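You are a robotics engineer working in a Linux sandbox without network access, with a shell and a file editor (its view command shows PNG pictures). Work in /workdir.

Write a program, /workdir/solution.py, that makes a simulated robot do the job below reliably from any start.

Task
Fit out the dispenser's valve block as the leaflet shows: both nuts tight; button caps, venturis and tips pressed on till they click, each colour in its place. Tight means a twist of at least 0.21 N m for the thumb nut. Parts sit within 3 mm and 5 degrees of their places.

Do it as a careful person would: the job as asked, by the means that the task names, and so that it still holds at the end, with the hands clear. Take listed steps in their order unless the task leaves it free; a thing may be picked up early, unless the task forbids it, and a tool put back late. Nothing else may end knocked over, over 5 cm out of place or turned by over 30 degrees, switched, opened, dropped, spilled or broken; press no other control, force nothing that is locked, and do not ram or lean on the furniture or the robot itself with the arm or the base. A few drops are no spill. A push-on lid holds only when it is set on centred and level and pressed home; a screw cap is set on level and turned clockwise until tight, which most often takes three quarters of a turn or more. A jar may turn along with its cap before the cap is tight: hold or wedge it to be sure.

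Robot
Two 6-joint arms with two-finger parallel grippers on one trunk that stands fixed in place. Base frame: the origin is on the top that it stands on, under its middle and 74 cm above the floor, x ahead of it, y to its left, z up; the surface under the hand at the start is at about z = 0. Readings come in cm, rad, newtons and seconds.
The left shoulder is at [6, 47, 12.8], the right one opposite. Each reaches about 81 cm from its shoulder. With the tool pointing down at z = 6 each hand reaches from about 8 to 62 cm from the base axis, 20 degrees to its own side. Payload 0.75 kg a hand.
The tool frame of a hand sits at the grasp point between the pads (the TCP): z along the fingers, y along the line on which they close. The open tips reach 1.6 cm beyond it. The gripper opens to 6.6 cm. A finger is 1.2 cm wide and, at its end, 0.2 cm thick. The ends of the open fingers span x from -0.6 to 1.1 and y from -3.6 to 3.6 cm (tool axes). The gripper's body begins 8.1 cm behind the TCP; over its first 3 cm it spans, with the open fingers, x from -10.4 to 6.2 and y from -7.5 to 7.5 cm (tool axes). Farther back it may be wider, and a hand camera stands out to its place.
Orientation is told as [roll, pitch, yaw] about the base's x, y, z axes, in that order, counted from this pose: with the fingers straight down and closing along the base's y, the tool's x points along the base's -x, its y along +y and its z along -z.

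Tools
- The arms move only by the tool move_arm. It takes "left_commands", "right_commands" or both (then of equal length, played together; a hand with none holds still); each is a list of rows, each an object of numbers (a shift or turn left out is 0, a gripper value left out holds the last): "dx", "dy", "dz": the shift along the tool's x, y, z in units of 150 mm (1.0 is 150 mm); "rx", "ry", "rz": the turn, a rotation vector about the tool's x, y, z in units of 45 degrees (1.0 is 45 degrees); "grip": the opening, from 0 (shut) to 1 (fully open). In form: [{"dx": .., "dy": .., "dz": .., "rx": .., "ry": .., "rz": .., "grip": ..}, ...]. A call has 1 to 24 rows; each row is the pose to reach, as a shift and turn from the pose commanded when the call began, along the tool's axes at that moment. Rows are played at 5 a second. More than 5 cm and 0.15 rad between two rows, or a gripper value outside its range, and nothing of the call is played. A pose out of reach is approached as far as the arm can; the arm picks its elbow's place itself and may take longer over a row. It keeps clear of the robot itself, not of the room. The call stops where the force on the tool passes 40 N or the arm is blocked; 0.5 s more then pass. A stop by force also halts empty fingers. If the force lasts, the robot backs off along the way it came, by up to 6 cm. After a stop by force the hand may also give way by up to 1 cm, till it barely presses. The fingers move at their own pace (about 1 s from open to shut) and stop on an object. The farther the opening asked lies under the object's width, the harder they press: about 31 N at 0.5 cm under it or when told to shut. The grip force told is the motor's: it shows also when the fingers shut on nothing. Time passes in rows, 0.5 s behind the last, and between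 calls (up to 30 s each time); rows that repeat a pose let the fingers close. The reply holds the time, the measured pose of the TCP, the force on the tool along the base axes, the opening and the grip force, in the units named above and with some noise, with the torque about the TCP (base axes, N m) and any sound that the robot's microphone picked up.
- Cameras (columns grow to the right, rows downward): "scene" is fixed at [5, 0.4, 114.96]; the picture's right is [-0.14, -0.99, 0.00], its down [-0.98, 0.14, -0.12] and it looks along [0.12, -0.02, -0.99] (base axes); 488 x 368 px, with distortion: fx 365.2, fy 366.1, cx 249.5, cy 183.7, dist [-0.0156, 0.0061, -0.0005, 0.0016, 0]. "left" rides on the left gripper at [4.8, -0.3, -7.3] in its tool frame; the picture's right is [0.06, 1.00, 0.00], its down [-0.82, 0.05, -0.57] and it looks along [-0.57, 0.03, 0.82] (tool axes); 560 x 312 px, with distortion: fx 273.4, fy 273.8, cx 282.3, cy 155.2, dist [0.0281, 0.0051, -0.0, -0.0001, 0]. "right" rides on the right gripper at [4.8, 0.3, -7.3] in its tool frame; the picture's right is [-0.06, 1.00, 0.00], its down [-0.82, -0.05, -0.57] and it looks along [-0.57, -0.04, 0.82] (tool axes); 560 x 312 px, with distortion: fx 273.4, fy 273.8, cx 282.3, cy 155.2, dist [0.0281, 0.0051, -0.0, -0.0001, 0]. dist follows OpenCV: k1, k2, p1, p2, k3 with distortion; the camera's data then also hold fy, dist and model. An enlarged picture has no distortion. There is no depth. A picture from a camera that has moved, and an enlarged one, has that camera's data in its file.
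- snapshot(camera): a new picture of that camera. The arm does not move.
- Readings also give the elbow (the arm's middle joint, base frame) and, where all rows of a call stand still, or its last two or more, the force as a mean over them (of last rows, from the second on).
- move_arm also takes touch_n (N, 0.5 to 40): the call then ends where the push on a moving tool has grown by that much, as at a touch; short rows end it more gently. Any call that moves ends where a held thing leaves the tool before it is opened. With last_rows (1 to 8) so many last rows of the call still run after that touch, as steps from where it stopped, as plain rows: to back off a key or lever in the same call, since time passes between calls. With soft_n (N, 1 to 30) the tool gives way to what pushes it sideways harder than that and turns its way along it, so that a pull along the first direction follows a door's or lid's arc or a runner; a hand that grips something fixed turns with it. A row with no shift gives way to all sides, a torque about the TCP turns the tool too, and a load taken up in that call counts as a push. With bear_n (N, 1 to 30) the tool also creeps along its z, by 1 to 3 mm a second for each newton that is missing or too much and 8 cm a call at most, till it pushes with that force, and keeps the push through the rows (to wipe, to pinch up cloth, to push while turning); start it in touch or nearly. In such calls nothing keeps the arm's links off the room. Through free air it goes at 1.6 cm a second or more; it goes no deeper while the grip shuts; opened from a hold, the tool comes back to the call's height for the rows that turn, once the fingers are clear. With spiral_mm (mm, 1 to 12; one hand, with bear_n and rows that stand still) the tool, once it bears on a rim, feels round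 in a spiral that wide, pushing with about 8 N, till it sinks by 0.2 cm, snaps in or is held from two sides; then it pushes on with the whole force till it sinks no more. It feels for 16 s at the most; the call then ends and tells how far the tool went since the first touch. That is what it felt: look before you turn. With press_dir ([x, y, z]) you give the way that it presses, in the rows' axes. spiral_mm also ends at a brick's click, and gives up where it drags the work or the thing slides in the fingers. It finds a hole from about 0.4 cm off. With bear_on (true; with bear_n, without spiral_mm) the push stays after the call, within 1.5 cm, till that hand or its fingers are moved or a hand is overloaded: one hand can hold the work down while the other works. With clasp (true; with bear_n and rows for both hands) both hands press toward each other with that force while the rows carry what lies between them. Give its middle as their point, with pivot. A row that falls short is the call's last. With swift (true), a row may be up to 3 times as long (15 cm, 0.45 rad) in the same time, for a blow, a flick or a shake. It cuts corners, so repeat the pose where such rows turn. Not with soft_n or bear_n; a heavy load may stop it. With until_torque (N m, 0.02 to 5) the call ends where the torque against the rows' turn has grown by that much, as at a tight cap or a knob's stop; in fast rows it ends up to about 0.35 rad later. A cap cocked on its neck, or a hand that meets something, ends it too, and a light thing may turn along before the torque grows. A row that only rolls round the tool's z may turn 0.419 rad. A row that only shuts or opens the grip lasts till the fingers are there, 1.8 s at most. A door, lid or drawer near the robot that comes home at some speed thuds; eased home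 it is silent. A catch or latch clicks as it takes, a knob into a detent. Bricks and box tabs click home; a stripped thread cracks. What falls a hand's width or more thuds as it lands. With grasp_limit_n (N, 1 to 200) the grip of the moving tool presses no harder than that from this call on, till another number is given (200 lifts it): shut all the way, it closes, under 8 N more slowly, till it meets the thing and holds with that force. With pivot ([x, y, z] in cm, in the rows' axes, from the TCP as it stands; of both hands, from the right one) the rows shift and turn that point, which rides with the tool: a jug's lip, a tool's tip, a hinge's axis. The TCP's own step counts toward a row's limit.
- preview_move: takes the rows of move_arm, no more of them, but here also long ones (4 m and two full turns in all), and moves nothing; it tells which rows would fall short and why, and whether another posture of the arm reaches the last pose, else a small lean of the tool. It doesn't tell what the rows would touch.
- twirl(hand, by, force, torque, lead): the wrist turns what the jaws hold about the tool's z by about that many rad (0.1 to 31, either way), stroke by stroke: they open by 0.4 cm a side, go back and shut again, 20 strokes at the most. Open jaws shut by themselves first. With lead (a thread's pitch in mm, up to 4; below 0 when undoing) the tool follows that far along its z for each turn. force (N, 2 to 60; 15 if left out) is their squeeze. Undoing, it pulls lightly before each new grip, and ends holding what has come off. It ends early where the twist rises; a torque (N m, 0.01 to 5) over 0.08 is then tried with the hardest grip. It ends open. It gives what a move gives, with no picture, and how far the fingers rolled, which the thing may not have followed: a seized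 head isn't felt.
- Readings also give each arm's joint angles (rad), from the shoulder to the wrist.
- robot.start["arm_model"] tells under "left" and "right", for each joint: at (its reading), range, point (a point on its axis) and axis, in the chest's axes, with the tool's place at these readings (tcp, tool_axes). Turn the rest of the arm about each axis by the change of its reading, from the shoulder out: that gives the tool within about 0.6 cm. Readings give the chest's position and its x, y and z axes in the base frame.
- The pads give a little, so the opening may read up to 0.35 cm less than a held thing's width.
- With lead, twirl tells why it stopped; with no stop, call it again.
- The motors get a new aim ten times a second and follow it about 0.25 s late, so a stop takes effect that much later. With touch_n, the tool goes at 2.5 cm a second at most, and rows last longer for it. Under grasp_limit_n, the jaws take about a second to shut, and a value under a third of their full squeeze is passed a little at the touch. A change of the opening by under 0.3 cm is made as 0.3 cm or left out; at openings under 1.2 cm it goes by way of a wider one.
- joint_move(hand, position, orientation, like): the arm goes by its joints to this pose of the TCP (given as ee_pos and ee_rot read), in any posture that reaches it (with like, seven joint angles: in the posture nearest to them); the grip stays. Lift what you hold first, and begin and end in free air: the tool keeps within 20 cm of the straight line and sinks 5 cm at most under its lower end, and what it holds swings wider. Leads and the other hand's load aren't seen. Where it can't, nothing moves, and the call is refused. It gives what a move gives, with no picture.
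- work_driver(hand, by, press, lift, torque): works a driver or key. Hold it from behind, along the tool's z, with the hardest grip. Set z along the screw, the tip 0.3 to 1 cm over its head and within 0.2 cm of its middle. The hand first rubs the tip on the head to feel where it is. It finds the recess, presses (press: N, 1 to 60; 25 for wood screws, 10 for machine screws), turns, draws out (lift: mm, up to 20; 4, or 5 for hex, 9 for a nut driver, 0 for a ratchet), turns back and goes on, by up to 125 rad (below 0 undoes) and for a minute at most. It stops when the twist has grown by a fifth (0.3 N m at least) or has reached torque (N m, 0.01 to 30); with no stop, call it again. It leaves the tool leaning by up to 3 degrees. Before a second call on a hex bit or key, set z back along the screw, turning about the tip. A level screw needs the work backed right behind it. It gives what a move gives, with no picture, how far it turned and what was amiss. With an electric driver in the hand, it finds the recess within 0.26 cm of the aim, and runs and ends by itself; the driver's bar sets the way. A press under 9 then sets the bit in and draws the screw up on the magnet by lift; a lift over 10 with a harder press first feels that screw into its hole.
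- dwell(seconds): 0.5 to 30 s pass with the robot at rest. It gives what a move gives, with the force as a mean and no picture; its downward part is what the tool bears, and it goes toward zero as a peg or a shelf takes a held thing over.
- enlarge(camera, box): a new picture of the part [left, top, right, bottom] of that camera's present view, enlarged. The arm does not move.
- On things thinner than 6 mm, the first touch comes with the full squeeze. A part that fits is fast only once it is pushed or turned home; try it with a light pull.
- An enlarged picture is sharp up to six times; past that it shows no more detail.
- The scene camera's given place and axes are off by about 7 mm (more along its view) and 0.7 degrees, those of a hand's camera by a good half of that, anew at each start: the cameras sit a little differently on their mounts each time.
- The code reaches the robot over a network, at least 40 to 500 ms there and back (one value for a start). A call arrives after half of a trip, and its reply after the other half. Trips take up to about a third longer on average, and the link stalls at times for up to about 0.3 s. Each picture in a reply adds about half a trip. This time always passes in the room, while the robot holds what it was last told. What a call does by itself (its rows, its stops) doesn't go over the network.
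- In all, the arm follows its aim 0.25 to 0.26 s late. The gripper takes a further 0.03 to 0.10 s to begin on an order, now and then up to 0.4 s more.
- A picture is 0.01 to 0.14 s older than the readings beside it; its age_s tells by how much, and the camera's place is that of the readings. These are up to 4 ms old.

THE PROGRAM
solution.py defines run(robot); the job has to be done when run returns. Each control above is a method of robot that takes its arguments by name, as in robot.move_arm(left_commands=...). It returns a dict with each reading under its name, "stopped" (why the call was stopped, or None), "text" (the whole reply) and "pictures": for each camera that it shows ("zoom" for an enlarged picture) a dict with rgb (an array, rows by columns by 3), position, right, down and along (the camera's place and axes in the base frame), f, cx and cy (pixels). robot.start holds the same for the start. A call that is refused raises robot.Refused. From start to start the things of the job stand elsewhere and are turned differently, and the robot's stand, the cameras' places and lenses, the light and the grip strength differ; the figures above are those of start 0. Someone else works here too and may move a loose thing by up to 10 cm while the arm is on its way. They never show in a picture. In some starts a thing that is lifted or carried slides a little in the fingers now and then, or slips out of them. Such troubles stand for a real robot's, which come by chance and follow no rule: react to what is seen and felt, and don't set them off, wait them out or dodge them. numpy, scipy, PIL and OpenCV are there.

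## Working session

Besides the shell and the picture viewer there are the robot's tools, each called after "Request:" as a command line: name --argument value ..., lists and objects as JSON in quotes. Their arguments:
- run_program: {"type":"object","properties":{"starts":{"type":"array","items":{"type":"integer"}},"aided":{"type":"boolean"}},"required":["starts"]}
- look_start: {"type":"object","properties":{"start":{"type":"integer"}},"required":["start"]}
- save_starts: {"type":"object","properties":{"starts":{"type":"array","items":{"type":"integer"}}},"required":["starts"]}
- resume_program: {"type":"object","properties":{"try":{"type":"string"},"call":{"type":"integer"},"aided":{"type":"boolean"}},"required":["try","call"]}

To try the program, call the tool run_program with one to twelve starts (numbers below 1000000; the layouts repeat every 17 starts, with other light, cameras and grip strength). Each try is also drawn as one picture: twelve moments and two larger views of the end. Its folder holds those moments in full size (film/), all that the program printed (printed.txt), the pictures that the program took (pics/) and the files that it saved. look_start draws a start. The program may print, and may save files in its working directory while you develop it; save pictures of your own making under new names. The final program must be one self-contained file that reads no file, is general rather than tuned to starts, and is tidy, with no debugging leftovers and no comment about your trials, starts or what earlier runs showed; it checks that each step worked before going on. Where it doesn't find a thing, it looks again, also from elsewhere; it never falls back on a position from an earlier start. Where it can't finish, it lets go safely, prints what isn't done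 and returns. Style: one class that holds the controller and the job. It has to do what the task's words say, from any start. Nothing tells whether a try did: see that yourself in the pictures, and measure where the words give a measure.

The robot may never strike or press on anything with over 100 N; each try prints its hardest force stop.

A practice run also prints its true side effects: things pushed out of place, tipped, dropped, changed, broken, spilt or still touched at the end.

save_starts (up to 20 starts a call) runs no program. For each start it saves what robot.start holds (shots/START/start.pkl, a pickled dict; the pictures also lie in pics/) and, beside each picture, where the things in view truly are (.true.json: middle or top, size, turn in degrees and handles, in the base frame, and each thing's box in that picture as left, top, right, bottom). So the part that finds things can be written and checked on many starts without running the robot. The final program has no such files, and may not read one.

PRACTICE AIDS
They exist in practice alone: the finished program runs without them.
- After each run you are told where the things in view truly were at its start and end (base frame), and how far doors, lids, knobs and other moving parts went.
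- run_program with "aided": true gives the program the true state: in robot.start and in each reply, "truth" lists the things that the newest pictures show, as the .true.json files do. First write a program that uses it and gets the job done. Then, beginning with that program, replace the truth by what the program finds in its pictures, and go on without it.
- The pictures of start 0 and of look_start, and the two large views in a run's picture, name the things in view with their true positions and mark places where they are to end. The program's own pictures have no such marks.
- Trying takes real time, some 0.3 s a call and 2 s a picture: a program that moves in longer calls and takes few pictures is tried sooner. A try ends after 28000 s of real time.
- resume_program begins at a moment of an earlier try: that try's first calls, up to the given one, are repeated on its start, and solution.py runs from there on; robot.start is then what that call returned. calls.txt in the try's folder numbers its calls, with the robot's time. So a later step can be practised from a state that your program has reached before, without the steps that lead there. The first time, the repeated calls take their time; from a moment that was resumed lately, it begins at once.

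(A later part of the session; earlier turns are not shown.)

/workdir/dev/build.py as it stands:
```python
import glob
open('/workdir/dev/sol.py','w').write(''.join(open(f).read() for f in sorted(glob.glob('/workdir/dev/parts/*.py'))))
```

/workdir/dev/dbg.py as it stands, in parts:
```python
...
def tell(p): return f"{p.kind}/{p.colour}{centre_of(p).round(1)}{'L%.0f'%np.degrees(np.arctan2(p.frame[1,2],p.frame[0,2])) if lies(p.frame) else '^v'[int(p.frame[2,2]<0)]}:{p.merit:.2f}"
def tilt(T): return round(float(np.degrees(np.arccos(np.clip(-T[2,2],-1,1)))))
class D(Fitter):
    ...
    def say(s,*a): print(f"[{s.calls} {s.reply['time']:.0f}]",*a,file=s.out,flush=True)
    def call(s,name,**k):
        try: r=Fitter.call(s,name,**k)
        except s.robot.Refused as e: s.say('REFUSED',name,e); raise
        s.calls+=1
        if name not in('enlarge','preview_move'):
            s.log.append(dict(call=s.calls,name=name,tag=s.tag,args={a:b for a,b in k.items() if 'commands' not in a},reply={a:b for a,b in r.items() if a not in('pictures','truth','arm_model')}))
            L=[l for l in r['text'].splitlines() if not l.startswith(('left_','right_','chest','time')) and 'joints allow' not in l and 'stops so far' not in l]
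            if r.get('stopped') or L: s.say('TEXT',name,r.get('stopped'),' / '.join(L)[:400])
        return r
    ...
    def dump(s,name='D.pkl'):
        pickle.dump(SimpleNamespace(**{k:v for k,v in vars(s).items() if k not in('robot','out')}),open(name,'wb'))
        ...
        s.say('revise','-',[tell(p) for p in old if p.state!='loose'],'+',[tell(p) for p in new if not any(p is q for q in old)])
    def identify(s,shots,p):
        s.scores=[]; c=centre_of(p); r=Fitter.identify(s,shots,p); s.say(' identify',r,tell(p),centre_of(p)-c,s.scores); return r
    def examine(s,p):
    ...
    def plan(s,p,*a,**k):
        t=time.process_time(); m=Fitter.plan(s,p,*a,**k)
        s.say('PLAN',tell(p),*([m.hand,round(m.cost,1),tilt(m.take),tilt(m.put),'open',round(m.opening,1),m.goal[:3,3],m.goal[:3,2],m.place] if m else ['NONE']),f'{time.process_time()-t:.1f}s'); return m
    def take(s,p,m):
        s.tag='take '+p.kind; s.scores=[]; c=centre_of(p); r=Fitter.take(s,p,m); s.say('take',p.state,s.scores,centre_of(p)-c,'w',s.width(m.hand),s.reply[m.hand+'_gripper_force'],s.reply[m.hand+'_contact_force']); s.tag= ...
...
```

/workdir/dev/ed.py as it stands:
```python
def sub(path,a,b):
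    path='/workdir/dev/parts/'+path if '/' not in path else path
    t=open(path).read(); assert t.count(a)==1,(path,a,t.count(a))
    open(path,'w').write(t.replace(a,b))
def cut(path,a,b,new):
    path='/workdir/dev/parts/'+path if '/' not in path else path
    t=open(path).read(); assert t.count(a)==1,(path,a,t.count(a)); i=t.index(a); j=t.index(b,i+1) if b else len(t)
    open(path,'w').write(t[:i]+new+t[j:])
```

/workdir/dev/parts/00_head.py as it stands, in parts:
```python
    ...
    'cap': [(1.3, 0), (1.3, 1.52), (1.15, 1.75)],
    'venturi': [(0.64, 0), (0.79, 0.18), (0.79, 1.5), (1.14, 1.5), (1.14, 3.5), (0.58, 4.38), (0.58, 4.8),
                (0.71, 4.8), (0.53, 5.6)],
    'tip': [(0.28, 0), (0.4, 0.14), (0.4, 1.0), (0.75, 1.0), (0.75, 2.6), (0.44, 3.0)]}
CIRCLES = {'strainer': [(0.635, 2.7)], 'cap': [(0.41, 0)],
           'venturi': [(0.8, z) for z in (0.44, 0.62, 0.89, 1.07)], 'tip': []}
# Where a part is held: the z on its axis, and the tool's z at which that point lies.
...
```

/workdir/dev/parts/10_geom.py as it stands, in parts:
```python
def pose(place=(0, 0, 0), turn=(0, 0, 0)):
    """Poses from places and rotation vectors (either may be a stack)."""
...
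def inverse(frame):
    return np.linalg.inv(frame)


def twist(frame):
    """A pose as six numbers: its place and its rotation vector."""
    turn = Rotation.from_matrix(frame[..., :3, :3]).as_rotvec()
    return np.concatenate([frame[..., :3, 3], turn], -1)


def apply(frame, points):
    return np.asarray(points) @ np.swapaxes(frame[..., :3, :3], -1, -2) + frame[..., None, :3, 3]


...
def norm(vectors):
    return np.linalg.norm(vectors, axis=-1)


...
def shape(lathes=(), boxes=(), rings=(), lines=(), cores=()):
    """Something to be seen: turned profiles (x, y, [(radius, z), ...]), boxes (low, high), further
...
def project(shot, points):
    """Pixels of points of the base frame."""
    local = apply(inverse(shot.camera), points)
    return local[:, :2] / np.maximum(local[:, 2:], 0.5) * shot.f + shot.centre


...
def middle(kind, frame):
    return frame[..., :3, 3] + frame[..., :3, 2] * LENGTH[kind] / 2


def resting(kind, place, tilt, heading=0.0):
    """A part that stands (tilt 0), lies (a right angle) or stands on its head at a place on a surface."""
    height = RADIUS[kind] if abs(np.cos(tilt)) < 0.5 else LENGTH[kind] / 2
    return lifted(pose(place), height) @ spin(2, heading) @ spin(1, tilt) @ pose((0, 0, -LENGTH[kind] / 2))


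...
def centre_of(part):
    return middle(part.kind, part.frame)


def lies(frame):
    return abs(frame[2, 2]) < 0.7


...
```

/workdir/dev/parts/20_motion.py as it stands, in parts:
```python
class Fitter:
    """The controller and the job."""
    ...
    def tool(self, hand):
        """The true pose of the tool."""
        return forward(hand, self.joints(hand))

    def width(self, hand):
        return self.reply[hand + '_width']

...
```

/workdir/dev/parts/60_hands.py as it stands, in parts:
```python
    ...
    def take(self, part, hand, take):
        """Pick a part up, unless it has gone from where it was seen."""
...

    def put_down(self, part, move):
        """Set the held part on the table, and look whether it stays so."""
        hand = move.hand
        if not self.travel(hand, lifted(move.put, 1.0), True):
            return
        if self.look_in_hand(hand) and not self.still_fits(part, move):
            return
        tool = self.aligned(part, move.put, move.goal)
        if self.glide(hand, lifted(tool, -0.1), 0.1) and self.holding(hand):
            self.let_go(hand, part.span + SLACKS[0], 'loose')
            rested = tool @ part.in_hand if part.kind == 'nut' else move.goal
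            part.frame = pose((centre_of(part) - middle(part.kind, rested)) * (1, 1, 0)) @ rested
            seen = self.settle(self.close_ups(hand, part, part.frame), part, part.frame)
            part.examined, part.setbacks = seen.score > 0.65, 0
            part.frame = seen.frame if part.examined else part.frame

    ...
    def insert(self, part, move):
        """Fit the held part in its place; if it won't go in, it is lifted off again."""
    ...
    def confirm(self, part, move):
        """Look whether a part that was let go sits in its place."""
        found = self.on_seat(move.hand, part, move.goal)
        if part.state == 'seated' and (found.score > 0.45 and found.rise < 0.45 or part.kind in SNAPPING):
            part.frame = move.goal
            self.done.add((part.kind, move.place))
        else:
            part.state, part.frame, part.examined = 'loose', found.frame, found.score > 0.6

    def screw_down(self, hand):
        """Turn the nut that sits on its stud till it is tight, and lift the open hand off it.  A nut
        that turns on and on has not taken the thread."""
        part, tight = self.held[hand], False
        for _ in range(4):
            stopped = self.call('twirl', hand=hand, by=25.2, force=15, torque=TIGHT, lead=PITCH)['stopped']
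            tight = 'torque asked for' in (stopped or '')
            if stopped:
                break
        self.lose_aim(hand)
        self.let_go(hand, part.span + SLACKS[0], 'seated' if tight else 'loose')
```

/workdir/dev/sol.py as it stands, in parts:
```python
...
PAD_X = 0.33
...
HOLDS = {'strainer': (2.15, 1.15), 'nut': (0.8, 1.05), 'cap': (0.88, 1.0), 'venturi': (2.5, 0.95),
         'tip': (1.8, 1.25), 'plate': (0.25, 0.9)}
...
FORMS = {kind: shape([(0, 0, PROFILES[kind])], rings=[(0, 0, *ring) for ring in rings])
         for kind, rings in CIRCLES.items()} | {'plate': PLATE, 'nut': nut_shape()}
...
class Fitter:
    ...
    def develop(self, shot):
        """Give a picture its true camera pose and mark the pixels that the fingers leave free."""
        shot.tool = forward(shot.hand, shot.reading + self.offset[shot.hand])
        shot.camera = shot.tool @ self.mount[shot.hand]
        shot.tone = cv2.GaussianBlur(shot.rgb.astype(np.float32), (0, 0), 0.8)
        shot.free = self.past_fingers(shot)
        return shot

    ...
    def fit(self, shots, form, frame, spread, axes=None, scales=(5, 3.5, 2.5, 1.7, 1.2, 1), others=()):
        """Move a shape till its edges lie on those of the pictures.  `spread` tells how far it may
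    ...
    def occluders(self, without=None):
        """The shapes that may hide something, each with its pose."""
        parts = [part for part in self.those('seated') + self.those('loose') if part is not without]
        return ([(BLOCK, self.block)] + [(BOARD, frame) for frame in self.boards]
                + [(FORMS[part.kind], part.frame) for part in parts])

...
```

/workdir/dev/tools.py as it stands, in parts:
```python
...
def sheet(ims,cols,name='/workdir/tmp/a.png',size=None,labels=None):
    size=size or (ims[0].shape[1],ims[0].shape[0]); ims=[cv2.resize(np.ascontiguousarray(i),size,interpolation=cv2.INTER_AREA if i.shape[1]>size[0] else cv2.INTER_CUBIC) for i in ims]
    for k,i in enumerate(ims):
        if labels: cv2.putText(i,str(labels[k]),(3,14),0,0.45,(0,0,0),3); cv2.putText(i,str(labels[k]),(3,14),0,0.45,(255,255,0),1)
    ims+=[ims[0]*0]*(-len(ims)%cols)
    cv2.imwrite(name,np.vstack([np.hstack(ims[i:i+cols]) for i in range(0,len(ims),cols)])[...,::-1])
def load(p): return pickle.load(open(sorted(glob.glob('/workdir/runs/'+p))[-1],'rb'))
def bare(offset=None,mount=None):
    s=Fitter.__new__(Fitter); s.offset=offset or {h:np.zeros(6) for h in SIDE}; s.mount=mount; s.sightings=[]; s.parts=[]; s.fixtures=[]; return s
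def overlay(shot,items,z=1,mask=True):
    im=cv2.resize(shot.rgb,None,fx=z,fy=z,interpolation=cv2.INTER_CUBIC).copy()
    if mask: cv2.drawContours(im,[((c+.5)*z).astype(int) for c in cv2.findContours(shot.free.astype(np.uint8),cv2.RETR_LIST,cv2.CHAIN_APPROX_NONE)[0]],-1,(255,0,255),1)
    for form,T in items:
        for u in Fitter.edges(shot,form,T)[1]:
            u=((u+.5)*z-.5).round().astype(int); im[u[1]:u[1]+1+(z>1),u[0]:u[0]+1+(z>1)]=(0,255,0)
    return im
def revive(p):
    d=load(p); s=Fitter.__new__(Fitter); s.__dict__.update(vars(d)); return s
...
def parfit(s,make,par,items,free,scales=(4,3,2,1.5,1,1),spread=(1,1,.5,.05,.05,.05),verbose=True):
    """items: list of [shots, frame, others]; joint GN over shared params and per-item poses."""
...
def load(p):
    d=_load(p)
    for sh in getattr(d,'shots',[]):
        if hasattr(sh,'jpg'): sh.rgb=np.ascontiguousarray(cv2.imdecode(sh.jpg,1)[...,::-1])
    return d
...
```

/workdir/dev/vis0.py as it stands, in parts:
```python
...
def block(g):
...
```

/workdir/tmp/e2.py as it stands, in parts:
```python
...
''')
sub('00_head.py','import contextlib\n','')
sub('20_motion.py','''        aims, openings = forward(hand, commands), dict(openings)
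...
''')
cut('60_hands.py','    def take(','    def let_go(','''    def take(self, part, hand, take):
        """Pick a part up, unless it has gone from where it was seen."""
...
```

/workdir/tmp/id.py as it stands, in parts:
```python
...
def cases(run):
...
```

```bash
cd /workdir && cat > tmp/e3.py <<'E'
import sys; sys.path.insert(0,'dev')
from ed import *
sub('60_hands.py','''        for _ in range(4):
            stopped = self.call('twirl\'''','''        for _ in range(3):
            stopped = self.call('twirl\'''')
sub('60_hands.py',"'loose', found.frame, found.score > 0.6","'loose', found.frame, False")
D='/workdir/dev/dbg.py'
cut(D,"        try: r=Fitter.call","        if name not in",'''        r=Fitter.call(s,name,**k)
        if 'refused' in (r['stopped'] or ''): s.say('REFUSED',name,r['stopped']); return r
        s.calls+=1
''')
sub(D,"tilt(m.take),tilt(m.put),'open',round(m.opening,1),","*([tilt(m.take.tool),'open',round(m.take.opening,1),'way',tilt(-pose(m.take.way)[:,[0,1,3]]),'turn',m.take.turn] if hasattr(m.take,'tool') else []),'put',tilt(m.put),")
cut(D,"    def take(s,p,m):","    def put_down",'''    def take(s,p,h,t):
        s.tag='take '+p.kind; s.scores=[]; c=centre_of(p); r=Fitter.take(s,p,h,t); s.say('take',p.state,s.scores,centre_of(p)-c,'w',s.width(h),s.reply[h+'_gripper_force'],s.reply[h+'_contact_force']); s.tag='carry '+p.kind; return r
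    def travel(s,h,T,*a):
        r=Fitter.travel(s,h,T,*a); r or s.say('NOTE travel failed',h,T[:3,3],s.tool(h)[:3,3]); return r
    def route(s,h,*a):
        r=Fitter.route(s,h,*a); (r is None or len(r)>4) and s.say('NOTE route',r and len(r)); return r
''')
sub(D,"    def travel(s,h,T,*a):\n        r=Fitter.travel(s,h,T,*a);","    def travel(s,h,T,*a,**k):\n        r=Fitter.travel(s,h,T,*a,**k);")
sub(D,"def identify(s,shots,p):","def identify(s,shots,p,*a):")
sub(D,"r=Fitter.identify(s,shots,p); s.say(' identify',r,tell(p),centre_of(p)-c,s.scores)","r=Fitter.identify(s,shots,p,*a); s.say(' identify',r,tell(p),centre_of(p)-c,sorted(s.scores)[::-1][:1]+sorted(set(np.round(s.scores,1).tolist()))[::-1][1:3])")
sub(D,"[-12:]+","[-40:]+")
E
python tmp/e3.py && python dev/build.py && grep -n "in hand" runs/026_start7/log.txt runs/026_start8/log.txt runs/024_start0/log.txt | awk -F'[][]' '{n=split($4,a,","); if (n>1) print}' | cut -c1-150 | grep -v "w 2.4"; python - <<'E'
import sys; sys.path.insert(0,'/workdir/dev')
from tools import *
s=revive('026_start7/D.pkl'); t=revive('026_start8/D.pkl')
print([k for L in s.log if L['name']=='twirl' for k in L['reply']][-8:])
S=[sh for sh in s.shots if 620<=sh.call<=634 and sh.f>400]+[sh for sh in t.shots if 912<=sh.call<=926 and sh.f>400]
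sheet([sh.rgb for sh in S],3,size=(420,234),labels=[f'{sh.call} {sh.tag}' for sh in S])
E
```

```text
runs/026_start7/log.txt:291:[618 1325]  in hand [0.75, 0.57, 0.58, 0.48, 0.42] [0.09 0.03 0.05] [ 0.23  1.08 -0.  ] w 2.16
runs/026_start7/log.txt:294:[622 1328]  in hand [0.73, 0.52, 0.68, 0.47, 0.45] [ 0.09 -0.01  0.04] [ 0.3   2.32 -0.02] w 2.16
runs/026_start7/log.txt:297:[627 1334]  in hand [0.66, 0.51, 0.62, 0.48, 0.41] [ 0.26 -0.02 -0.34] [ 0.46  2.57 -0.06] w 2.16
runs/026_start7/log.txt:299:[630 1336]  in hand [0.57, 0.47, 0.7, 0.4, 0.6] [-0.08  0.04 -0.04] [  0.16 -18.32   0.05] w 2.16
runs/026_start7/log.txt:301:[633 1340]  in hand [0.66, 0.78] [-0.14 -0.03 -0.07] [-0.41 12.31 -0.07] w 2.16
runs/026_start7/log.txt:303:[636 1343]  in hand [0.69, 0.63, 0.58, 0.48, 0.63] [ 0.11 -0.04  0.05] [ 0.69  2.14 -0.05] w 2.16
runs/026_start8/log.txt:452:[919 1834]  in hand [0.58, 0.58, 0.56, 0.47, 0.71] [0.18 0.01 0.09] [  0.33 -27.77   0.04] w 2.16
runs/026_start8/log.txt:454:[923 1842]  in hand [0.42, 0.54, 0.56, 0.59, 0.33] [-0.32  0.09 -0.1 ] [-0.23 23.55 -0.02] w 2.16
runs/026_start8/log.txt:456:[927 1850]  in hand [0.56, 0.61, 0.58, 0.45, 0.49] [-0.    0.01  0.  ] [-1.16 12.68  0.17] w 2.16
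runs/026_start8/log.txt:465:[948 1873]  in hand [0.73, 0.6, 0.58, 0.41, 0.68] [-0.08  0.02 -0.05] [ 0.09  0.63 -0.02] w 2.16
runs/024_start0/log.txt:311:[644 1330]  in hand [0.75, 0.44, 0.65, 0.44, 0.4] [ 0.15  0.02 -0.18] [-1.03 -0.18  0.  ] w 2.16
runs/024_start0/log.txt:400:[811 1550]  in hand [0.78, 0.55, 0.57, 0.48, 0.61] [0.01 0.01 0.  ] [-0.15  0.09 -0.02] w 2.15
["right joints allow a turn about the tool's z of", '1.01 times; it has an f, cx and cy of its own', '1.71 times; it has an f, cx and cy of its own', '1.72 times; it has an f, cx and cy of its own', 'left_mean force', 'right_mean force', 'fingers rolled', 'strokes']
```

View /workdir/tmp/a.png

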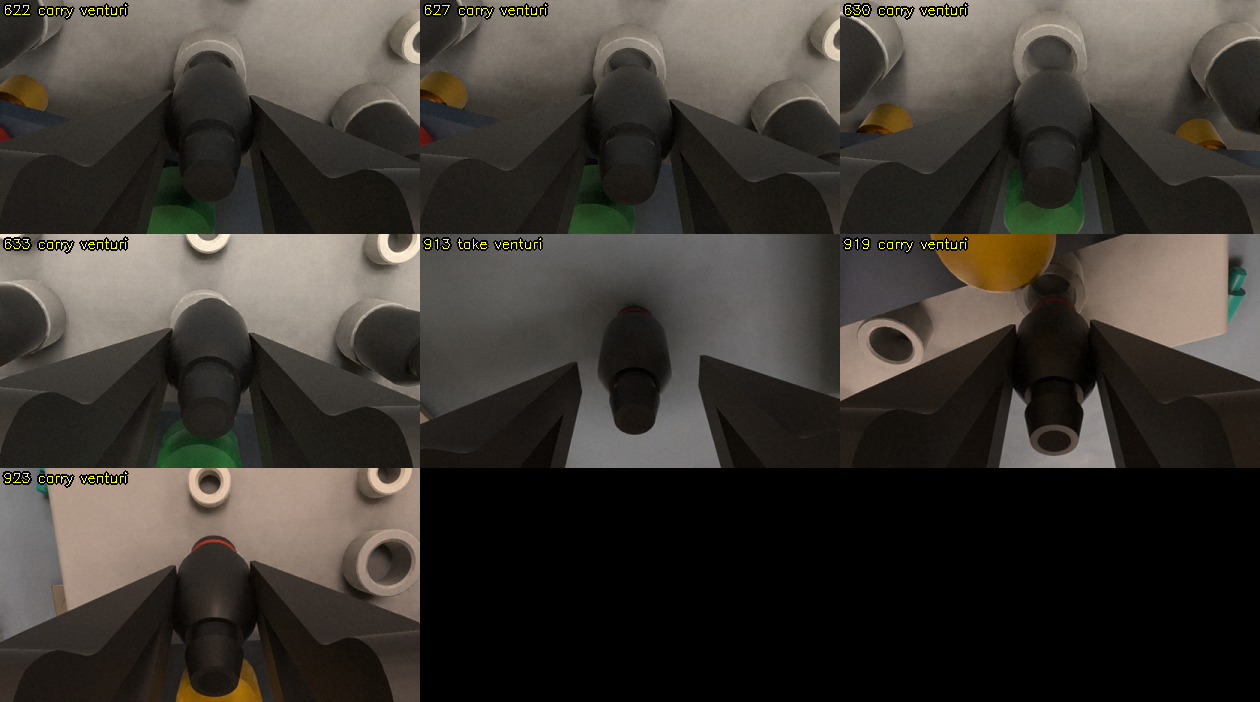

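```bash
cd /workdir && cat > tmp/h1.py <<'E'
import sys,re; sys.path.insert(0,'/workdir/dev')
from tools import *
def held_cases(run,kind):
    """(shots, in_hand prior from the take)"""
    d=revive(run+'/D.pkl'); out=[]; S=d.shots
    for i,sh in enumerate(S):
        if sh.tag=='take '+kind and sh.f>400:
            grips_=[L for L in d.log if L['call']>sh.call and 'commands' not in L and L['name']=='move_arm']
            g=grips_[0]; h=sh.hand
            if g['reply'][h+'_width']>2.4 or g['reply'][h+'_width']<2: continue
            d.reply=g['reply']; T=d.tool(h); pre=[d.develop(S[i-1]),d.develop(sh)]
            c=apply(T,[(PAD_X,0,HOLDS[kind][1])])[0]; best=None
            for G in [resting(kind,(0,0,0),0)]+[resting(kind,(0,0,0),np.pi/2,np.arctan2(T[1,1],T[0,1])+k) for k in (np.pi/2,-np.pi/2)]:
                p=apply(G,[(0,0,HOLDS[kind][0])])[0]; G=pose((c-p)*(1,1,0))@G
                f=d.fit(pre,FORMS[kind],G,(.5,.5,.06,.01,.01,.2),pose(middle(kind,G)),(8,6,4,3,2,1.5))
                if best is None or f.score>best.score: best=f
            j=i+1
            while j+1<len(S) and S[j].tag=='carry '+kind and S[j].width<2.4:
                out.append((run,[d.develop(S[j]),d.develop(S[j+1])],inverse(T)@best.frame,best.score)); j+=2
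    return d,out
if __name__=='__main__':
    C=[]
    for run in ('024_start0','026_start7','026_start8'): d,c=held_cases(run,'venturi'); C+=c
    pickle.dump(C,open('/workdir/tmp/held.pkl','wb')); ims=[];L=[]
    for run,S,H,sc in C:
        ray=apply(inverse(S[0].tool@H),[S[0].camera[:3,3]])[0]-(0,0,2.5); ang=np.degrees(np.arccos(ray[2]/norm(ray)))
        pads=S[0].tool@pose((PAD_X,0,.95)); R=[]
        for spread in ((.03,.05,.03,.01,.01,.01),(.3,.1,.3,.02,.15,.02)):
            f=d.fit(S,FORMS['venturi'],S[0].tool@H,spread,pads,(12,8,6,4,3,2,1.5)); R+=[round(f.score,2),(inverse(S[0].tool)@f.frame-H)[:3,3].round(2),round(twist(inverse(S[0].tool)@f.frame@inverse(H))[4]*57,1)]
        print(run[4:],S[1].call,round(sc,2),round(ang),*R)
        if (run[-1],S[1].call) in (('7',622),('7',511),('8',919),('8',923),('0',644),('8',948)):
            im=overlay(S[1],[(FORMS['venturi'],S[0].tool@H)],2,True); im=(255*(im/255)**.6).astype(np.uint8); ims.append(im[60:,360:760]); L.append(S[1].call)
    sheet(ims,3,labels=L)
E
python tmp/h1.py
```

```text
start0 524 0.87 12 0.8 [ 0.03 -0.05  0.  ] 0.0 0.88 [ 0.11 -0.05 -0.08] 0.5
start0 530 0.87 12 0.8 [ 0.03 -0.04  0.  ] 0.0 0.9 [ 0.12 -0.05 -0.08] 0.5
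start0 554 0.86 87 0.92 [-0.04 -0.04 -0.02] 0.0 0.92 [-0.04 -0.04 -0.02] -0.0
start0 573 0.92 69 0.91 [-0.05  0.07 -0.01] 0.3 0.91 [-0.05  0.07 -0.01] 0.3
start0 608 0.95 119 0.94 [-0.01 -0.09 -0.01] 0.0 0.94 [-0.01 -0.09 -0.01] 0.0
start0 627 0.89 17 0.84 [-0.    0.03 -0.02] 0.1 0.93 [ 0.09  0.05 -0.1 ] 0.9
start0 644 0.87 28 0.66 [ 0.02 -0.   -0.  ] 0.2 0.75 [ 0.15  0.07 -0.19] -0.1
start0 652 0.87 28 0.67 [ 0.02 -0.01 -0.  ] 0.2 0.76 [ 0.13  0.07 -0.16] 0.1
start0 678 0.77 19 0.37 [ 0.01 -0.03  0.01] 0.1 0.9 [ 0.34  0.01 -0.28] 0.2
start0 694 0.88 17 0.73 [ 0.02 -0.01 -0.01] 0.0 0.85 [ 0.05 -0.03 -0.15] -0.6
start0 697 0.88 17 0.79 [ 0.02 -0.01 -0.01] 0.0 0.86 [ 0.04 -0.02 -0.13] -0.5
start0 703 0.88 17 0.79 [ 0.02 -0.   -0.  ] -0.1 0.86 [ 0.05 -0.03 -0.15] -0.6
start0 709 0.88 17 0.77 [ 0.02 -0.   -0.01] -0.1 0.81 [ 0.04 -0.02 -0.14] -0.6
start0 714 0.88 17 0.79 [ 0.03 -0.01 -0.01] 0.1 0.87 [ 0.05 -0.02 -0.13] -0.5
start0 720 0.88 17 0.77 [ 0.02  0.   -0.  ] -0.0 0.87 [ 0.05 -0.02 -0.13] -0.5
start0 725 0.88 17 0.71 [ 0.01  0.   -0.01] -0.1 0.81 [ 0.08 -0.05 -0.15] -0.3
start0 731 0.88 17 0.88 [ 0.02 -0.01  0.05] -0.6 0.9 [ 0.02 -0.    0.09] -0.3
start0 748 0.94 18 0.74 [ 0.02 -0.05 -0.01] 0.1 0.87 [ 0.04 -0.07 -0.14] -0.3
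start0 757 0.94 18 0.84 [ 0.   -0.04 -0.02] -0.1 0.88 [ 0.02 -0.06 -0.13] -0.5
start0 783 0.92 70 0.89 [-0.01  0.03  0.02] -0.0 0.9 [-0.    0.03  0.03] 0.7
start0 801 0.92 22 0.74 [-0.    0.01 -0.01] -0.3 0.81 [ 0.12  0.04 -0.14] -0.3
start0 804 0.92 22 0.66 [-0.    0.02  0.  ] -0.4 0.82 [ 0.19  0.13 -0.18] 0.1
start0 811 0.92 22 0.69 [ 0.02  0.03 -0.  ] -0.2 0.89 [ 0.1   0.06 -0.15] -0.5
start7 490 0.96 64 0.91 [-0.01  0.03 -0.03] 0.0 0.91 [ 0.    0.03 -0.04] 0.3
start7 511 0.9 11 0.79 [ 0.01 -0.01 -0.01] 0.1 0.93 [ 0.12 -0.01 -0.15] 0.5
start7 515 0.9 11 0.77 [ 0.01 -0.   -0.01] 0.2 0.9 [ 0.13 -0.   -0.15] 0.6
start7 557 0.92 11 0.79 [ 0.01 -0.   -0.  ] 0.1 0.92 [ 0.13 -0.01 -0.12] 0.6
start7 561 0.92 11 0.78 [ 0.02 -0.01  0.  ] 0.2 0.89 [ 0.14 -0.01 -0.12] 0.7
start7 586 0.93 116 0.94 [ 0.01 -0.07  0.01] -0.2 0.94 [ 0.01 -0.07  0.01] -0.2
start7 603 0.88 19 0.81 [-0.    0.04 -0.03] -0.0 0.86 [ 0.08  0.04 -0.13] 0.6
start7 618 0.97 26 0.7 [ 0.01  0.04 -0.01] -0.0 0.75 [ 0.29  0.07 -0.24] 1.2
start7 622 0.97 26 0.69 [ 0.02  0.03 -0.01] 0.1 0.79 [ 0.06  0.03 -0.15] -0.5
start7 627 0.97 26 0.75 [ 0.03  0.03 -0.  ] 0.1 0.84 [ 0.06  0.03 -0.15] -0.4
start7 630 0.97 26 0.81 [ 0.02  0.03 -0.01] 0.1 0.82 [ 0.04  0.04 -0.13] -0.5
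start7 633 0.97 26 0.77 [ 0.01  0.04 -0.01] -0.1 0.83 [ 0.03  0.05 -0.12] -0.6
start7 636 0.97 26 0.67 [0.02 0.04 0.  ] 0.1 0.77 [ 0.14 -0.04 -0.17] 0.2
start7 640 0.97 26 0.72 [0.03 0.02 0.  ] 0.1 0.82 [ 0.06  0.02 -0.15] -0.5
start7 645 0.97 26 0.71 [ 0.02  0.03 -0.  ] 0.1 0.81 [ 0.11 -0.03 -0.17] -0.2
start7 673 0.94 101 0.95 [-0.02  0.1   0.01] 0.0 0.95 [-0.02  0.11  0.02] -0.1
start7 691 0.84 11 0.85 [ 0.02 -0.01  0.  ] 0.3 0.96 [ 0.13 -0.02 -0.12] 0.8
start7 708 0.96 19 0.78 [ 0.02 -0.02 -0.01] 0.2 0.84 [ 0.05 -0.02 -0.12] -0.1
start7 712 0.96 19 0.67 [ 0.01 -0.01 -0.01] 0.1 0.78 [ 0.04 -0.02 -0.13] -0.3
start8 903 0.56 71 0.5 [ 0.01  0.04 -0.01] -0.1 0.9 [ 0.23 -0.02 -0.25] -0.1
start8 919 0.58 36 0.56 [-0.03 -0.01 -0.01] -0.3 0.79 [ 0.08  0.01 -0.32] 1.1
start8 923 0.58 36 0.61 [-0.03  0.   -0.01] -0.3 0.86 [ 0.09  0.01 -0.31] 1.3
start8 927 0.58 36 0.55 [-0.04  0.01 -0.02] -0.0 0.81 [ 0.09  0.01 -0.32] 1.3
start8 930 0.58 36 0.55 [-0.04 -0.   -0.02] 0.0 0.79 [ 0.07  0.01 -0.32] 1.0
start8 933 0.58 36 0.55 [-0.03  0.   -0.01] -0.2 0.82 [ 0.1   0.   -0.32] 1.3
start8 948 0.68 35 0.56 [-0.01 -0.02 -0.01] 0.1 0.74 [ 0.12  0.03 -0.36] 0.8
start8 951 0.68 35 0.48 [-0.02 -0.01 -0.01] -0.0 0.81 [-0.01  0.02 -0.33] -0.6
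start8 954 0.68 35 0.47 [-0.03 -0.01 -0.01] -0.1 0.8 [-0.02  0.01 -0.33] -0.7
start8 984 0.93 116 0.93 [-0.01 -0.07 -0.05] -0.1 0.93 [-0.   -0.07 -0.08] 0.0
start8 1002 0.59 71 0.52 [-0.01  0.01  0.04] -0.6 0.92 [ 0.2   0.03 -0.18] -0.0
start8 1024 0.71 11 0.72 [ 0.01  0.03 -0.01] 0.3 0.93 [ 0.08  0.02 -0.33] -0.4
start8 1030 0.71 11 0.7 [ 0.01  0.03 -0.01] 0.3 0.9 [ 0.07  0.03 -0.33] -0.4
start8 1054 0.93 78 0.88 [-0.02 -0.01 -0.03] -0.1 0.89 [-0.02 -0.01 -0.03] -0.2
start8 1073 0.63 34 0.58 [-0.02  0.01 -0.01] 0.0 0.89 [-0.03  0.07 -0.31] -0.5
start8 1076 0.63 34 0.51 [0.   0.03 0.01] -0.0 0.69 [ 0.28 -0.04 -0.38] 2.7
```

View /workdir/tmp/a.png

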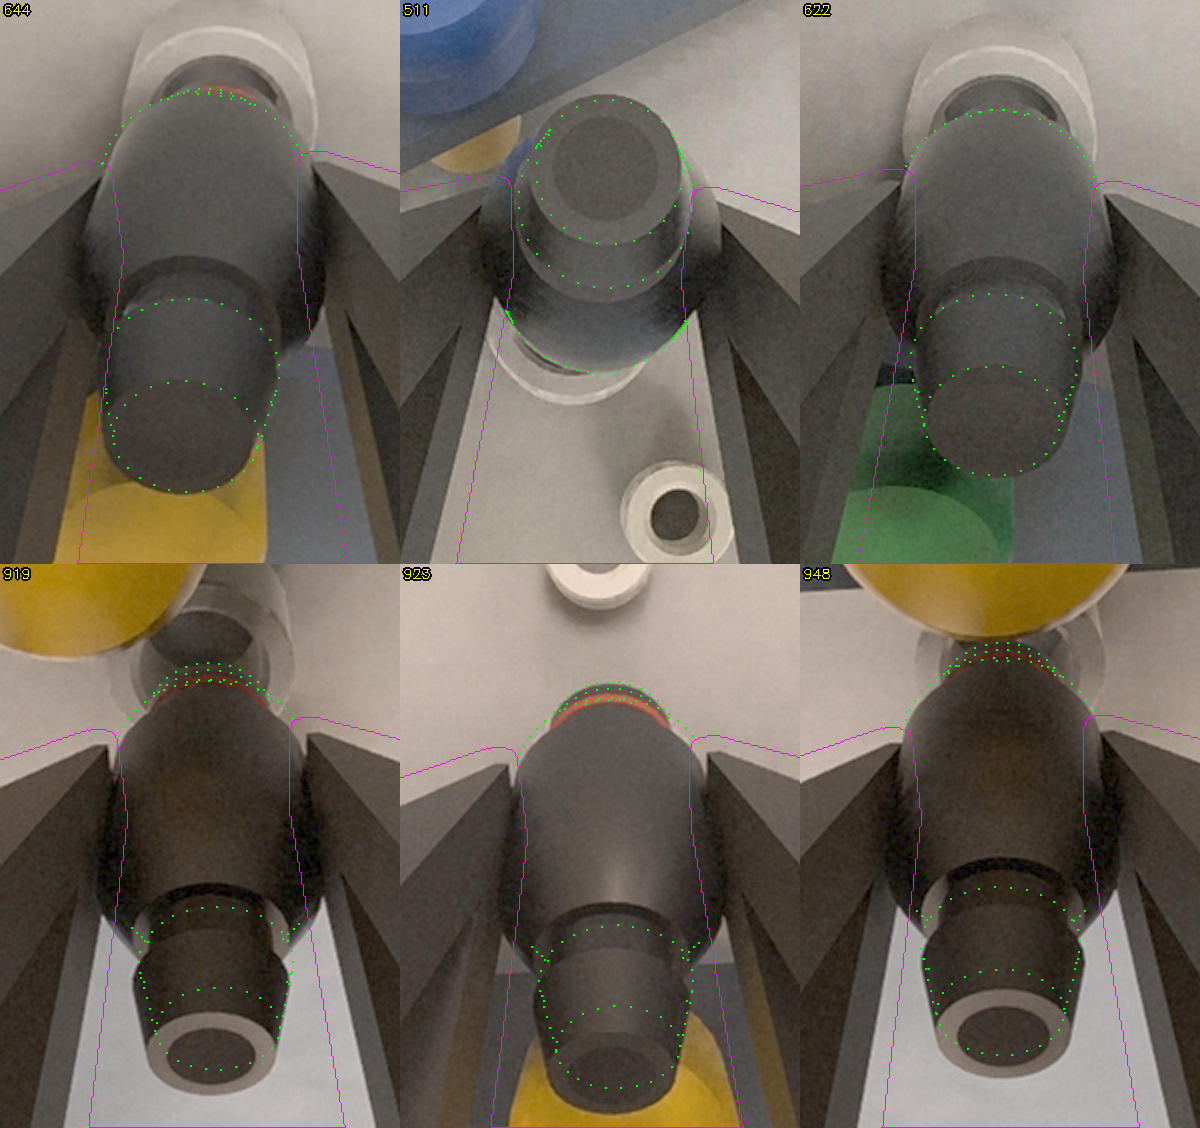

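```bash
cd /workdir && cat > tmp/h2.py <<'E'
import sys,re; sys.path.insert(0,'/workdir/tmp')
from id import *
C=pickle.load(open('/workdir/tmp/held.pkl','rb')); items=[]; s=bare()
for run,S,H,sc in C:
    pads=S[0].tool@pose((PAD_X,0,.95)); f=s.fit(S,FORMS['venturi'],S[0].tool@H,(.3,.1,.3,.02,.03,.02),pads,(12,8,6,4,3,2,1.5))
    items.append([S,f.frame,()])
items=items[::2]; n=len(items)
for run in ('024_start0','026_start7','026_start8'):
    for call,t,p,shots in cases(run):
        if p.kind=='venturi' and t.identify(shots,p,.8): items.append([shots,p.frame,()])
print(n,len(items)); pickle.dump(items,open('/workdir/tmp/vitems.pkl','wb'))
ims=[]
for S,F,_ in [it for it in items if abs(np.dot(it[1][:3,2],(it[0][0].camera-it[1])[:3,3]))<.6*norm((it[0][0].camera-it[1])[:3,3])][:8]:
    sh=S[1]; a,b=project(sh,apply(F,[(0,0,0),(0,0,5.6)])); u=(b-a)/5.6; v=np.array([-u[1],u[0]])
    M=np.c_[u/70,v/70,a-0.4*u-1.6*v]; im=cv2.warpAffine(sh.rgb,M,(455,224),flags=cv2.INTER_CUBIC|cv2.WARP_INVERSE_MAP); ims.append((255*(im/255)**.55).astype(np.uint8))
sheet(ims,2)
E
python tmp/h2.py
```

```text
29 50
```

View /workdir/tmp/a.png

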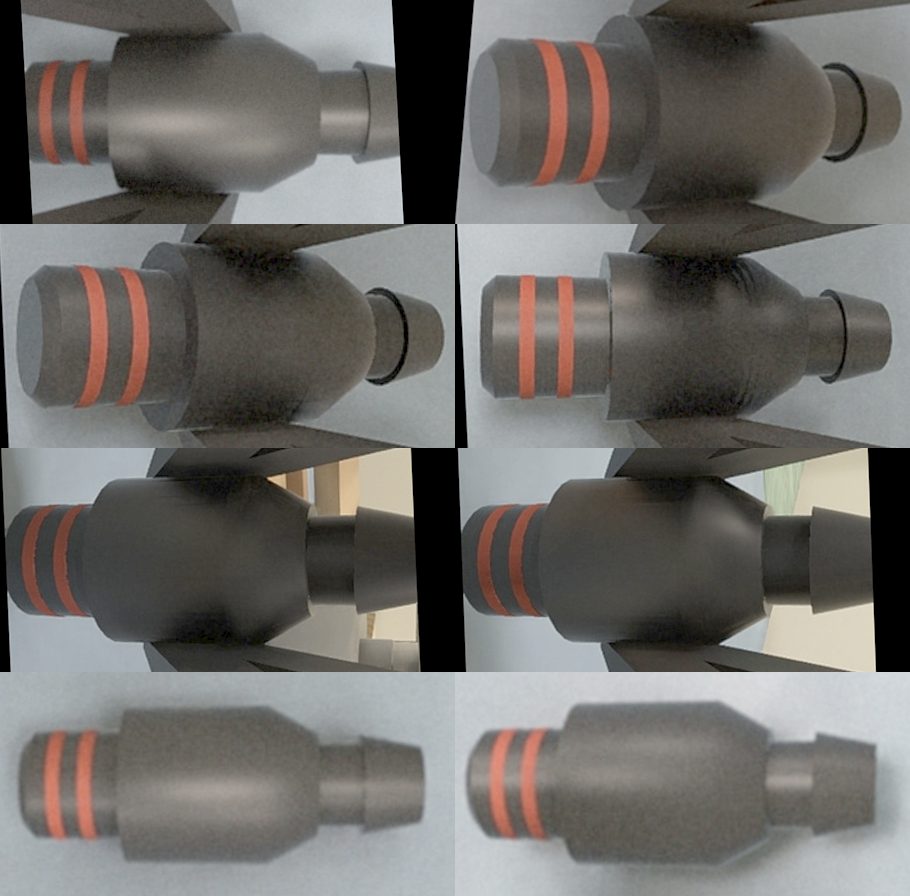

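```bash
cd /workdir && cat > tmp/h3.py <<'E'
import sys,re; sys.path.insert(0,'/workdir/dev')
from tools import *
items=pickle.load(open('/workdir/tmp/vitems.pkl','rb')); s=bare()
def make(p):
    return shape([(0,0,[(p['r0'],0),(p['r1'],p['z0']),(p['r1'],p['z1']),(1.14,p['z1']),(1.14,p['z2']),(p['r3'],p['z3']),(p['r4'],p['z3']),(p['r4'],p['z4']),(p['r5'],p['z4']),(p['r6'],p['L'])])],
      rings=[(0,0,p['rb'],p['L'])]+[(0,0,p['ro'],p[k]) for k in 'abcd'])
par=dict(r0=.64,r1=.79,z0=.18,z1=1.5,z2=3.5,r3=.74,z3=4.2,r4=.58,z4=4.8,r5=.72,r6=.55,L=5.6,rb=.37,ro=.8,a=.44,b=.62,c=.89,d=1.07)
par=parfit(s,make,par,items,list(par),scales=(4,3,2,2,1.5,1.5,1.5,1.2),spread=(.3,.3,.3,.03,.03,.03))
print([round(s.fit(it[0],make(par),it[1],(.3,.3,.3,.03,.03,.03),scales=(3,2,1.5)).score,2) for it in items])
print([round(s.fit(it[0],FORMS['venturi'],it[1],(.3,.3,.3,.03,.03,.03),scales=(3,2,1.5)).score,2) for it in items])
E
python tmp/h3.py
```

```text
{'r0': 0.651, 'r1': 0.802, 'z0': 0.152, 'z1': 1.504, 'z2': 3.54, 'r3': 0.743, 'z3': 4.261, 'r4': 0.593, 'z4': 4.867, 'r5': 0.715, 'r6': 0.544, 'L': 5.678, 'rb': 0.377, 'ro': 0.814, 'a': 0.43, 'b': 0.613, 'c': 0.887, 'd': 1.07} score [0.68 0.86 0.92]
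[np.float64(0.89), np.float64(0.92), np.float64(0.94), np.float64(0.79), np.float64(0.89), np.float64(0.87), np.float64(0.82), np.float64(0.86), np.float64(0.85), np.float64(0.89), np.float64(0.86), np.float64(0.85), np.float64(0.91), np.float64(0.9), np.float64(0.94), np.float64(0.75), np.float64(0.79), np.float64(0.86), np.float64(0.8), np.float64(0.94), np.float64(0.86), np.float64(0.91), np.float64(0.86), np.float64(0.85), np.float64(0.85), np.float64(0.86), np.float64(0.93), np.float64(0.82), np.float64(0.88), np.float64(0.93), np.float64(0.91), np.float64(0.92), np.float64(0.91), np.float64(0.9), np.float64(0.88), np.float64(0.92), np.float64(0.9), np.float64(0.9), np.float64(0.88), np.float64(0.89), np.float64(0.93), np.float64(0.93), np.float64(0.91), np.float64(0.94), np.float64(0.92), np.float64(0.94), np.float64(0.94), np.float64(0.92), np.float64(0.91), np.float64(0.89)]
[np.float64(0.88), np.float64(0.92), np.float64(0.94), np.float64(0.8), np.float64(0.9), np.float64(0.86), np.float64(0.82), np.float64(0.87), np.float64(0.9), np.float64(0.87), np.float64(0.81), np.float64(0.89), np.float64(0.93), np.float64(0.93), np.float64(0.95), np.float64(0.77), np.float64(0.84), np.float64(0.83), np.float64(0.8), np.float64(0.95), np.float64(0.83), np.float64(0.9), np.float64(0.87), np.float64(0.79), np.float64(0.74), np.float64(0.8), np.float64(0.92), np.float64(0.9), np.float64(0.89), np.float64(0.93), np.float64(0.93), np.float64(0.95), np.float64(0.91), np.float64(0.89), np.float64(0.9), np.float64(0.94), np.float64(0.93), np.float64(0.93), np.float64(0.89), np.float64(0.92), np.float64(0.96), np.float64(0.94), np.float64(0.87), np.float64(0.93), np.float64(0.95), np.float64(0.9), np.float64(0.94), np.float64(0.95), np.float64(0.93), np.float64(0.91)]
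```

```bash
cd /workdir && cat > tmp/e4.py <<'E'
import sys; sys.path.insert(0,'dev')
from ed import *
cut('00_head.py',"    'venturi': [(0.64, 0)","    'tip': [(0.28","""    'venturi': [(0.65, 0), (0.8, 0.15), (0.8, 1.5), (1.14, 1.5), (1.14, 3.52), (0.74, 4.24), (0.59, 4.24),
                (0.59, 4.84), (0.712, 4.84), (0.542, 5.65)],
""")
sub('00_head.py',"[(0.8, z) for z in (0.44, 0.62, 0.89, 1.07)]","[(0.81, z) for z in (0.43, 0.61, 0.885, 1.065)] + [(0.375, 5.65)]")
E
python tmp/e4.py; python dev/build.py; sed -n '/STEP venturi/,$p' runs/026_start8/log.txt | grep -E "PLAN|take|put|ident|in hand|enter" | cut -c1-175 | head -44; grep learn runs/026_start8/log.txt
```

```text
[893 1790]  identify True venturi/black[44.3 43.4  1.3]L27:0.85 [ 0.1  -0.04  0.17] [0.94, 0.94, 0.94, 0.42, 0.37, 0.4]
[893 1790] PLAN venturi/black[44.3 43.4  1.3]L27:0.85 left 3.2 45 45 open 3.6 [34.  4.  0.] [0. 0. 1.] None 0.4s
[899 1800] take held [0.94] [0.13 0.09 0.1 ] w 2.16 20.9 [-0.8, 0.1, -1.2]
[903 1808]  in hand [0.9] [-0.03  0.02 -0.02] [-0.04 -0.64  0.04] w 2.16
[909 1814] put loose True [0.65] [ 0.03 -0.25  0.07]
[909 1814] PLAN venturi/black[34.   3.8  2.9]^:0.85 right 0.3 7 8 open 3.6 [ 17.85 -16.31   4.13] [0. 0. 1.] 3 0.1s
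[916 1829] take held [0.54] [0. 0. 0.] w 2.16 21.2 [2.4, 4.0, -0.2]
[919 1834]  in hand [0.58, 0.58, 0.56, 0.47, 0.71] [0.18 0.01 0.09] [  0.33 -27.77   0.04] w 2.16
[919 1834] PLAN venturi/black[34.   3.8  2.9]^:0.85 right 0.4 20 20 open 2.3 [ 17.85 -16.31   4.13] [0. 0. 1.] 3 0.0s
[923 1842]  in hand [0.42, 0.54, 0.56, 0.59, 0.33] [-0.32  0.09 -0.1 ] [-0.23 23.55 -0.02] w 2.16
[923 1842] PLAN venturi/black[34.   3.8  2.9]^:0.85 right 0.3 3 3 open 2.3 [ 17.85 -16.31   4.13] [0. 0. 1.] 3 0.0s
[927 1850]  in hand [0.56, 0.61, 0.58, 0.45, 0.49] [-0.    0.01  0.  ] [-1.16 12.68  0.17] w 2.16
[927 1850] PLAN venturi/black[34.   3.8  2.9]^:0.85 right 0.1 16 16 open 2.3 [ 17.85 -16.31   4.13] [0. 0. 1.] 3 0.0s
[930 1853]  in hand [0.79] [-0.17 -0.01 -0.1 ] [ 0.5  -7.45 -0.07] w 2.16
[930 1853] PLAN venturi/black[34.   3.8  2.9]^:0.85 right 1.7 9 9 open 2.3 [ 38. -24.   0.] [0. 0. 1.] None 0.2s
[933 1857]  in hand [0.82] [ 0.   -0.01  0.  ] [ 0.2   0.19 -0.03] w 2.16
[939 1863] put loose True [0.66] [ 0.05 -0.    0.  ]
[939 1863] PLAN venturi/black[ 38.1 -24.    2.8]^:0.85 right 0.2 7 8 open 3.6 [ 17.85 -16.31   4.13] [0. 0. 1.] 3 0.1s
[945 1870] take held [0.66] [ 0.   -0.    0.01] w 2.16 20.9 [1.2, 0.5, -1.1]
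[948 1873]  in hand [0.73, 0.6, 0.58, 0.41, 0.68] [-0.08  0.02 -0.05] [ 0.09  0.63 -0.02] w 2.16
[951 1875]  in hand [0.83] [-0.04 -0.   -0.02] [ 0.04 -1.35 -0.01] w 2.16
[954 1877]  in hand [0.82] [-0.01 -0.   -0.  ] [ 0.06 -0.13 -0.01] w 2.16
[962 1892] enter True -0.06
[972 1908]  identify True venturi/black[ 2.1 25.6  1.2]L-145:0.83 [ 0.05 -0.03  0.03] [0.91, 0.91, 0.45, 0.44, 0.43, 0.44]
[972 1908] PLAN venturi/black[ 2.1 25.6  1.2]L-145:0.83 NONE 0.4s
[975 1913]  identify True venturi/black[39.5 16.7  1.2]L-9:0.77 [-0.04  0.15  0.05] [0.92, 0.92, 0.92, 0.43, 0.51, 0.38]
[975 1913] PLAN venturi/black[39.5 16.7  1.2]L-9:0.77 left 4.8 0 0 open 3.6 [40.02 20.02  1.14] [0.71 0.71 0.  ] None 0.4s
[981 1922] take held [0.94] [0.01 0.04 0.16] w 2.16 21.4 [2.0, -1.8, -0.9]
[984 1926]  in hand [0.93] [-0.03 -0.06 -0.01] [ 0.01  0.05 -0.19] w 2.16
[990 1932] put loose False [0.53] [0.01 0.12 0.  ]
[993 1935]  identify True venturi/black[41.7 22.4  1.3]L45:0.77 [-0.07 -0.02  0.11] [0.94, 0.93, 0.94, 0.55, 0.46, 0.56]
[993 1935] PLAN venturi/black[41.7 22.4  1.3]L45:0.77 left 3.2 45 45 open 3.6 [42. 22.  0.] [0. 0. 1.] None 0.4s
[999 1943] take held [0.95] [0.06 0.   0.14] w 2.16 20.8 [0.3, -0.8, -1.4]
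[1002 1949]  in hand [0.92] [-0.02  0.08 -0.01] [ 0.13 -0.34 -0.11] w 2.16
[1008 1955] put loose False [0.55] [-0.04  0.    0.  ]
[1011 1959]  identify True venturi/black[42.  22.1  2.8]^:0.77 [-0.    0.07  0.01] [0.9]
[1011 1959] PLAN venturi/black[42.  22.1  2.8]^:0.77 left 0.4 15 15 open 3.6 [17.78  3.49  4.13] [0. 0. 1.] 0 0.1s
[1021 1972] take held [0.71] [ 0.   -0.03  0.03] w 2.16 21.1 [2.3, -2.3, -1.2]
[1024 1977]  in hand [0.92] [-0.05  0.03 -0.03] [ 0.03 -0.36  0.01] w 2.16
[1030 1983]  in hand [0.9] [-0.  0. -0.] [-0.08 -0.01 -0.02] w 2.16
[1036 1992] enter True -0.09
[1044 2000]  identify True venturi/black[16.1 31.7  1.2]L-79:0.77 [-0.06  0.16  0.06] [0.91, 0.43, 0.91, 0.45, 0.42, 0.41]
[1044 2000] PLAN venturi/black[16.1 31.7  1.2]L-79:0.77 left 3.9 38 52 open 3.6 [34.  4.  0.] [0. 0. 1.] None 0.4s
[1050 2009] take held [0.94] [ 0.01 -0.01  0.08] w 2.16 21.0 [0.2, 0.1, -2.2]
[30 50] learn right True 11 [ 0.02  0.04 -0.5   0.37 -1.99  1.23] [21.77 -6.42  4.    0.    0.   -0.01]
[53 88] learn left True 22 [-0.35 -0.36  0.18  0.44 -1.18  1.4 ] [21.45 -6.4   4.03  0.    0.    0.  ]
```

```bash
cd /workdir && cat > tmp/z1.py <<'E'
import sys,re; sys.path.insert(0,'/workdir/tmp')
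from id import *
for run in sys.argv[1:]:
    R=[]
    for call,t,p,shots in cases(run):
        if p.kind in('venturi','strainer','plate','tip') and centre_of(p)[2]<4 and t.identify(shots,p,.8):
            f=t.fit(shots,FORMS[p.kind],p.frame,(.5,.5,.5,.01,.01,.2),pose(centre_of(p)),(3,2,1.5,1.5,1.2),t.occluders(p)); c=middle(p.kind,f.frame)
            z=c[2]-(1.8 if p.kind=='plate' else RADIUS[p.kind] if lies(p.frame) else LENGTH[p.kind]/2)
            R.append((shots[0].hand[0],p.kind[0]+'L'*int(lies(p.frame)),*c[:2].round().astype(int),round(z,2)))
    print(run,t.block[:3,3],'boards',[b[2,3].round(2) for b in t.boards]); print('  ',' '.join(f'{a}:{b}({c},{d}){e:+.2f}' for a,b,c,d,e in sorted(R)))
E
python tmp/z1.py 024_start0 026_start7 026_start8 026_start15
```

```text
024_start0 [31.63 -6.69  3.92] boards [np.float64(-0.05), np.float64(-0.05)]
   l:s(14,28)+0.08 l:s(19,12)+0.06 l:s(24,33)+0.06 l:s(46,24)-0.04 l:vL(16,14)-0.12 l:vL(16,14)-0.11 l:vL(16,14)-0.09 l:vL(16,14)-0.09 l:vL(39,40)-0.18 l:vL(54,19)-0.24 l:vL(62,25)-0.32 r:p(47,-5)-0.07 r:tL(16,-24)-0.34 r:tL(16,-24)+0.01 r:tL(24,-28)-0.02 r:tL(25,-54)+0.05 r:tL(27,-47)-0.02 r:tL(40,-25)-0.06 r:vL(15,-9)-0.11 r:vL(16,-30)-0.14 r:vL(16,-30)-0.13
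026_start7 [30.45  3.6   3.95] boards [np.float64(-0.04), np.float64(0.0)]
   l:p(46,2)-0.02 l:s(12,34)+0.06 l:s(20,51)+0.08 l:s(27,28)+0.03 l:s(55,33)+0.04 l:tL(13,5)-0.12 l:vL(12,21)-0.07 l:vL(22,21)-0.11 l:vL(52,45)-0.10 r:tL(23,-28)+0.03 r:tL(36,-9)+0.10 r:tL(36,-9)+0.11 r:tL(36,-9)+0.11 r:tL(50,-23)+0.17 r:tL(52,-27)+0.07
026_start8 [21.45 -6.4   4.03] boards [np.float64(0.05), np.float64(0.03)]
   l:s(8,11)+0.10 l:s(22,44)+0.15 l:s(31,11)+0.18 l:s(47,33)+0.22 l:v(42,22)+0.16 l:vL(2,26)-0.09 l:vL(16,32)+0.01 l:vL(40,17)+0.03 l:vL(42,22)+0.06 l:vL(44,43)+0.09 r:p(33,-11)+0.10
026_start15 [30.35 -1.35  4.  ] boards [np.float64(0.03), np.float64(0.07)]
   l:s(15,36)+0.10 l:s(29,48)+0.14 l:s(41,49)+0.20 l:s(46,31)+0.23 r:p(43,0)-0.02
```

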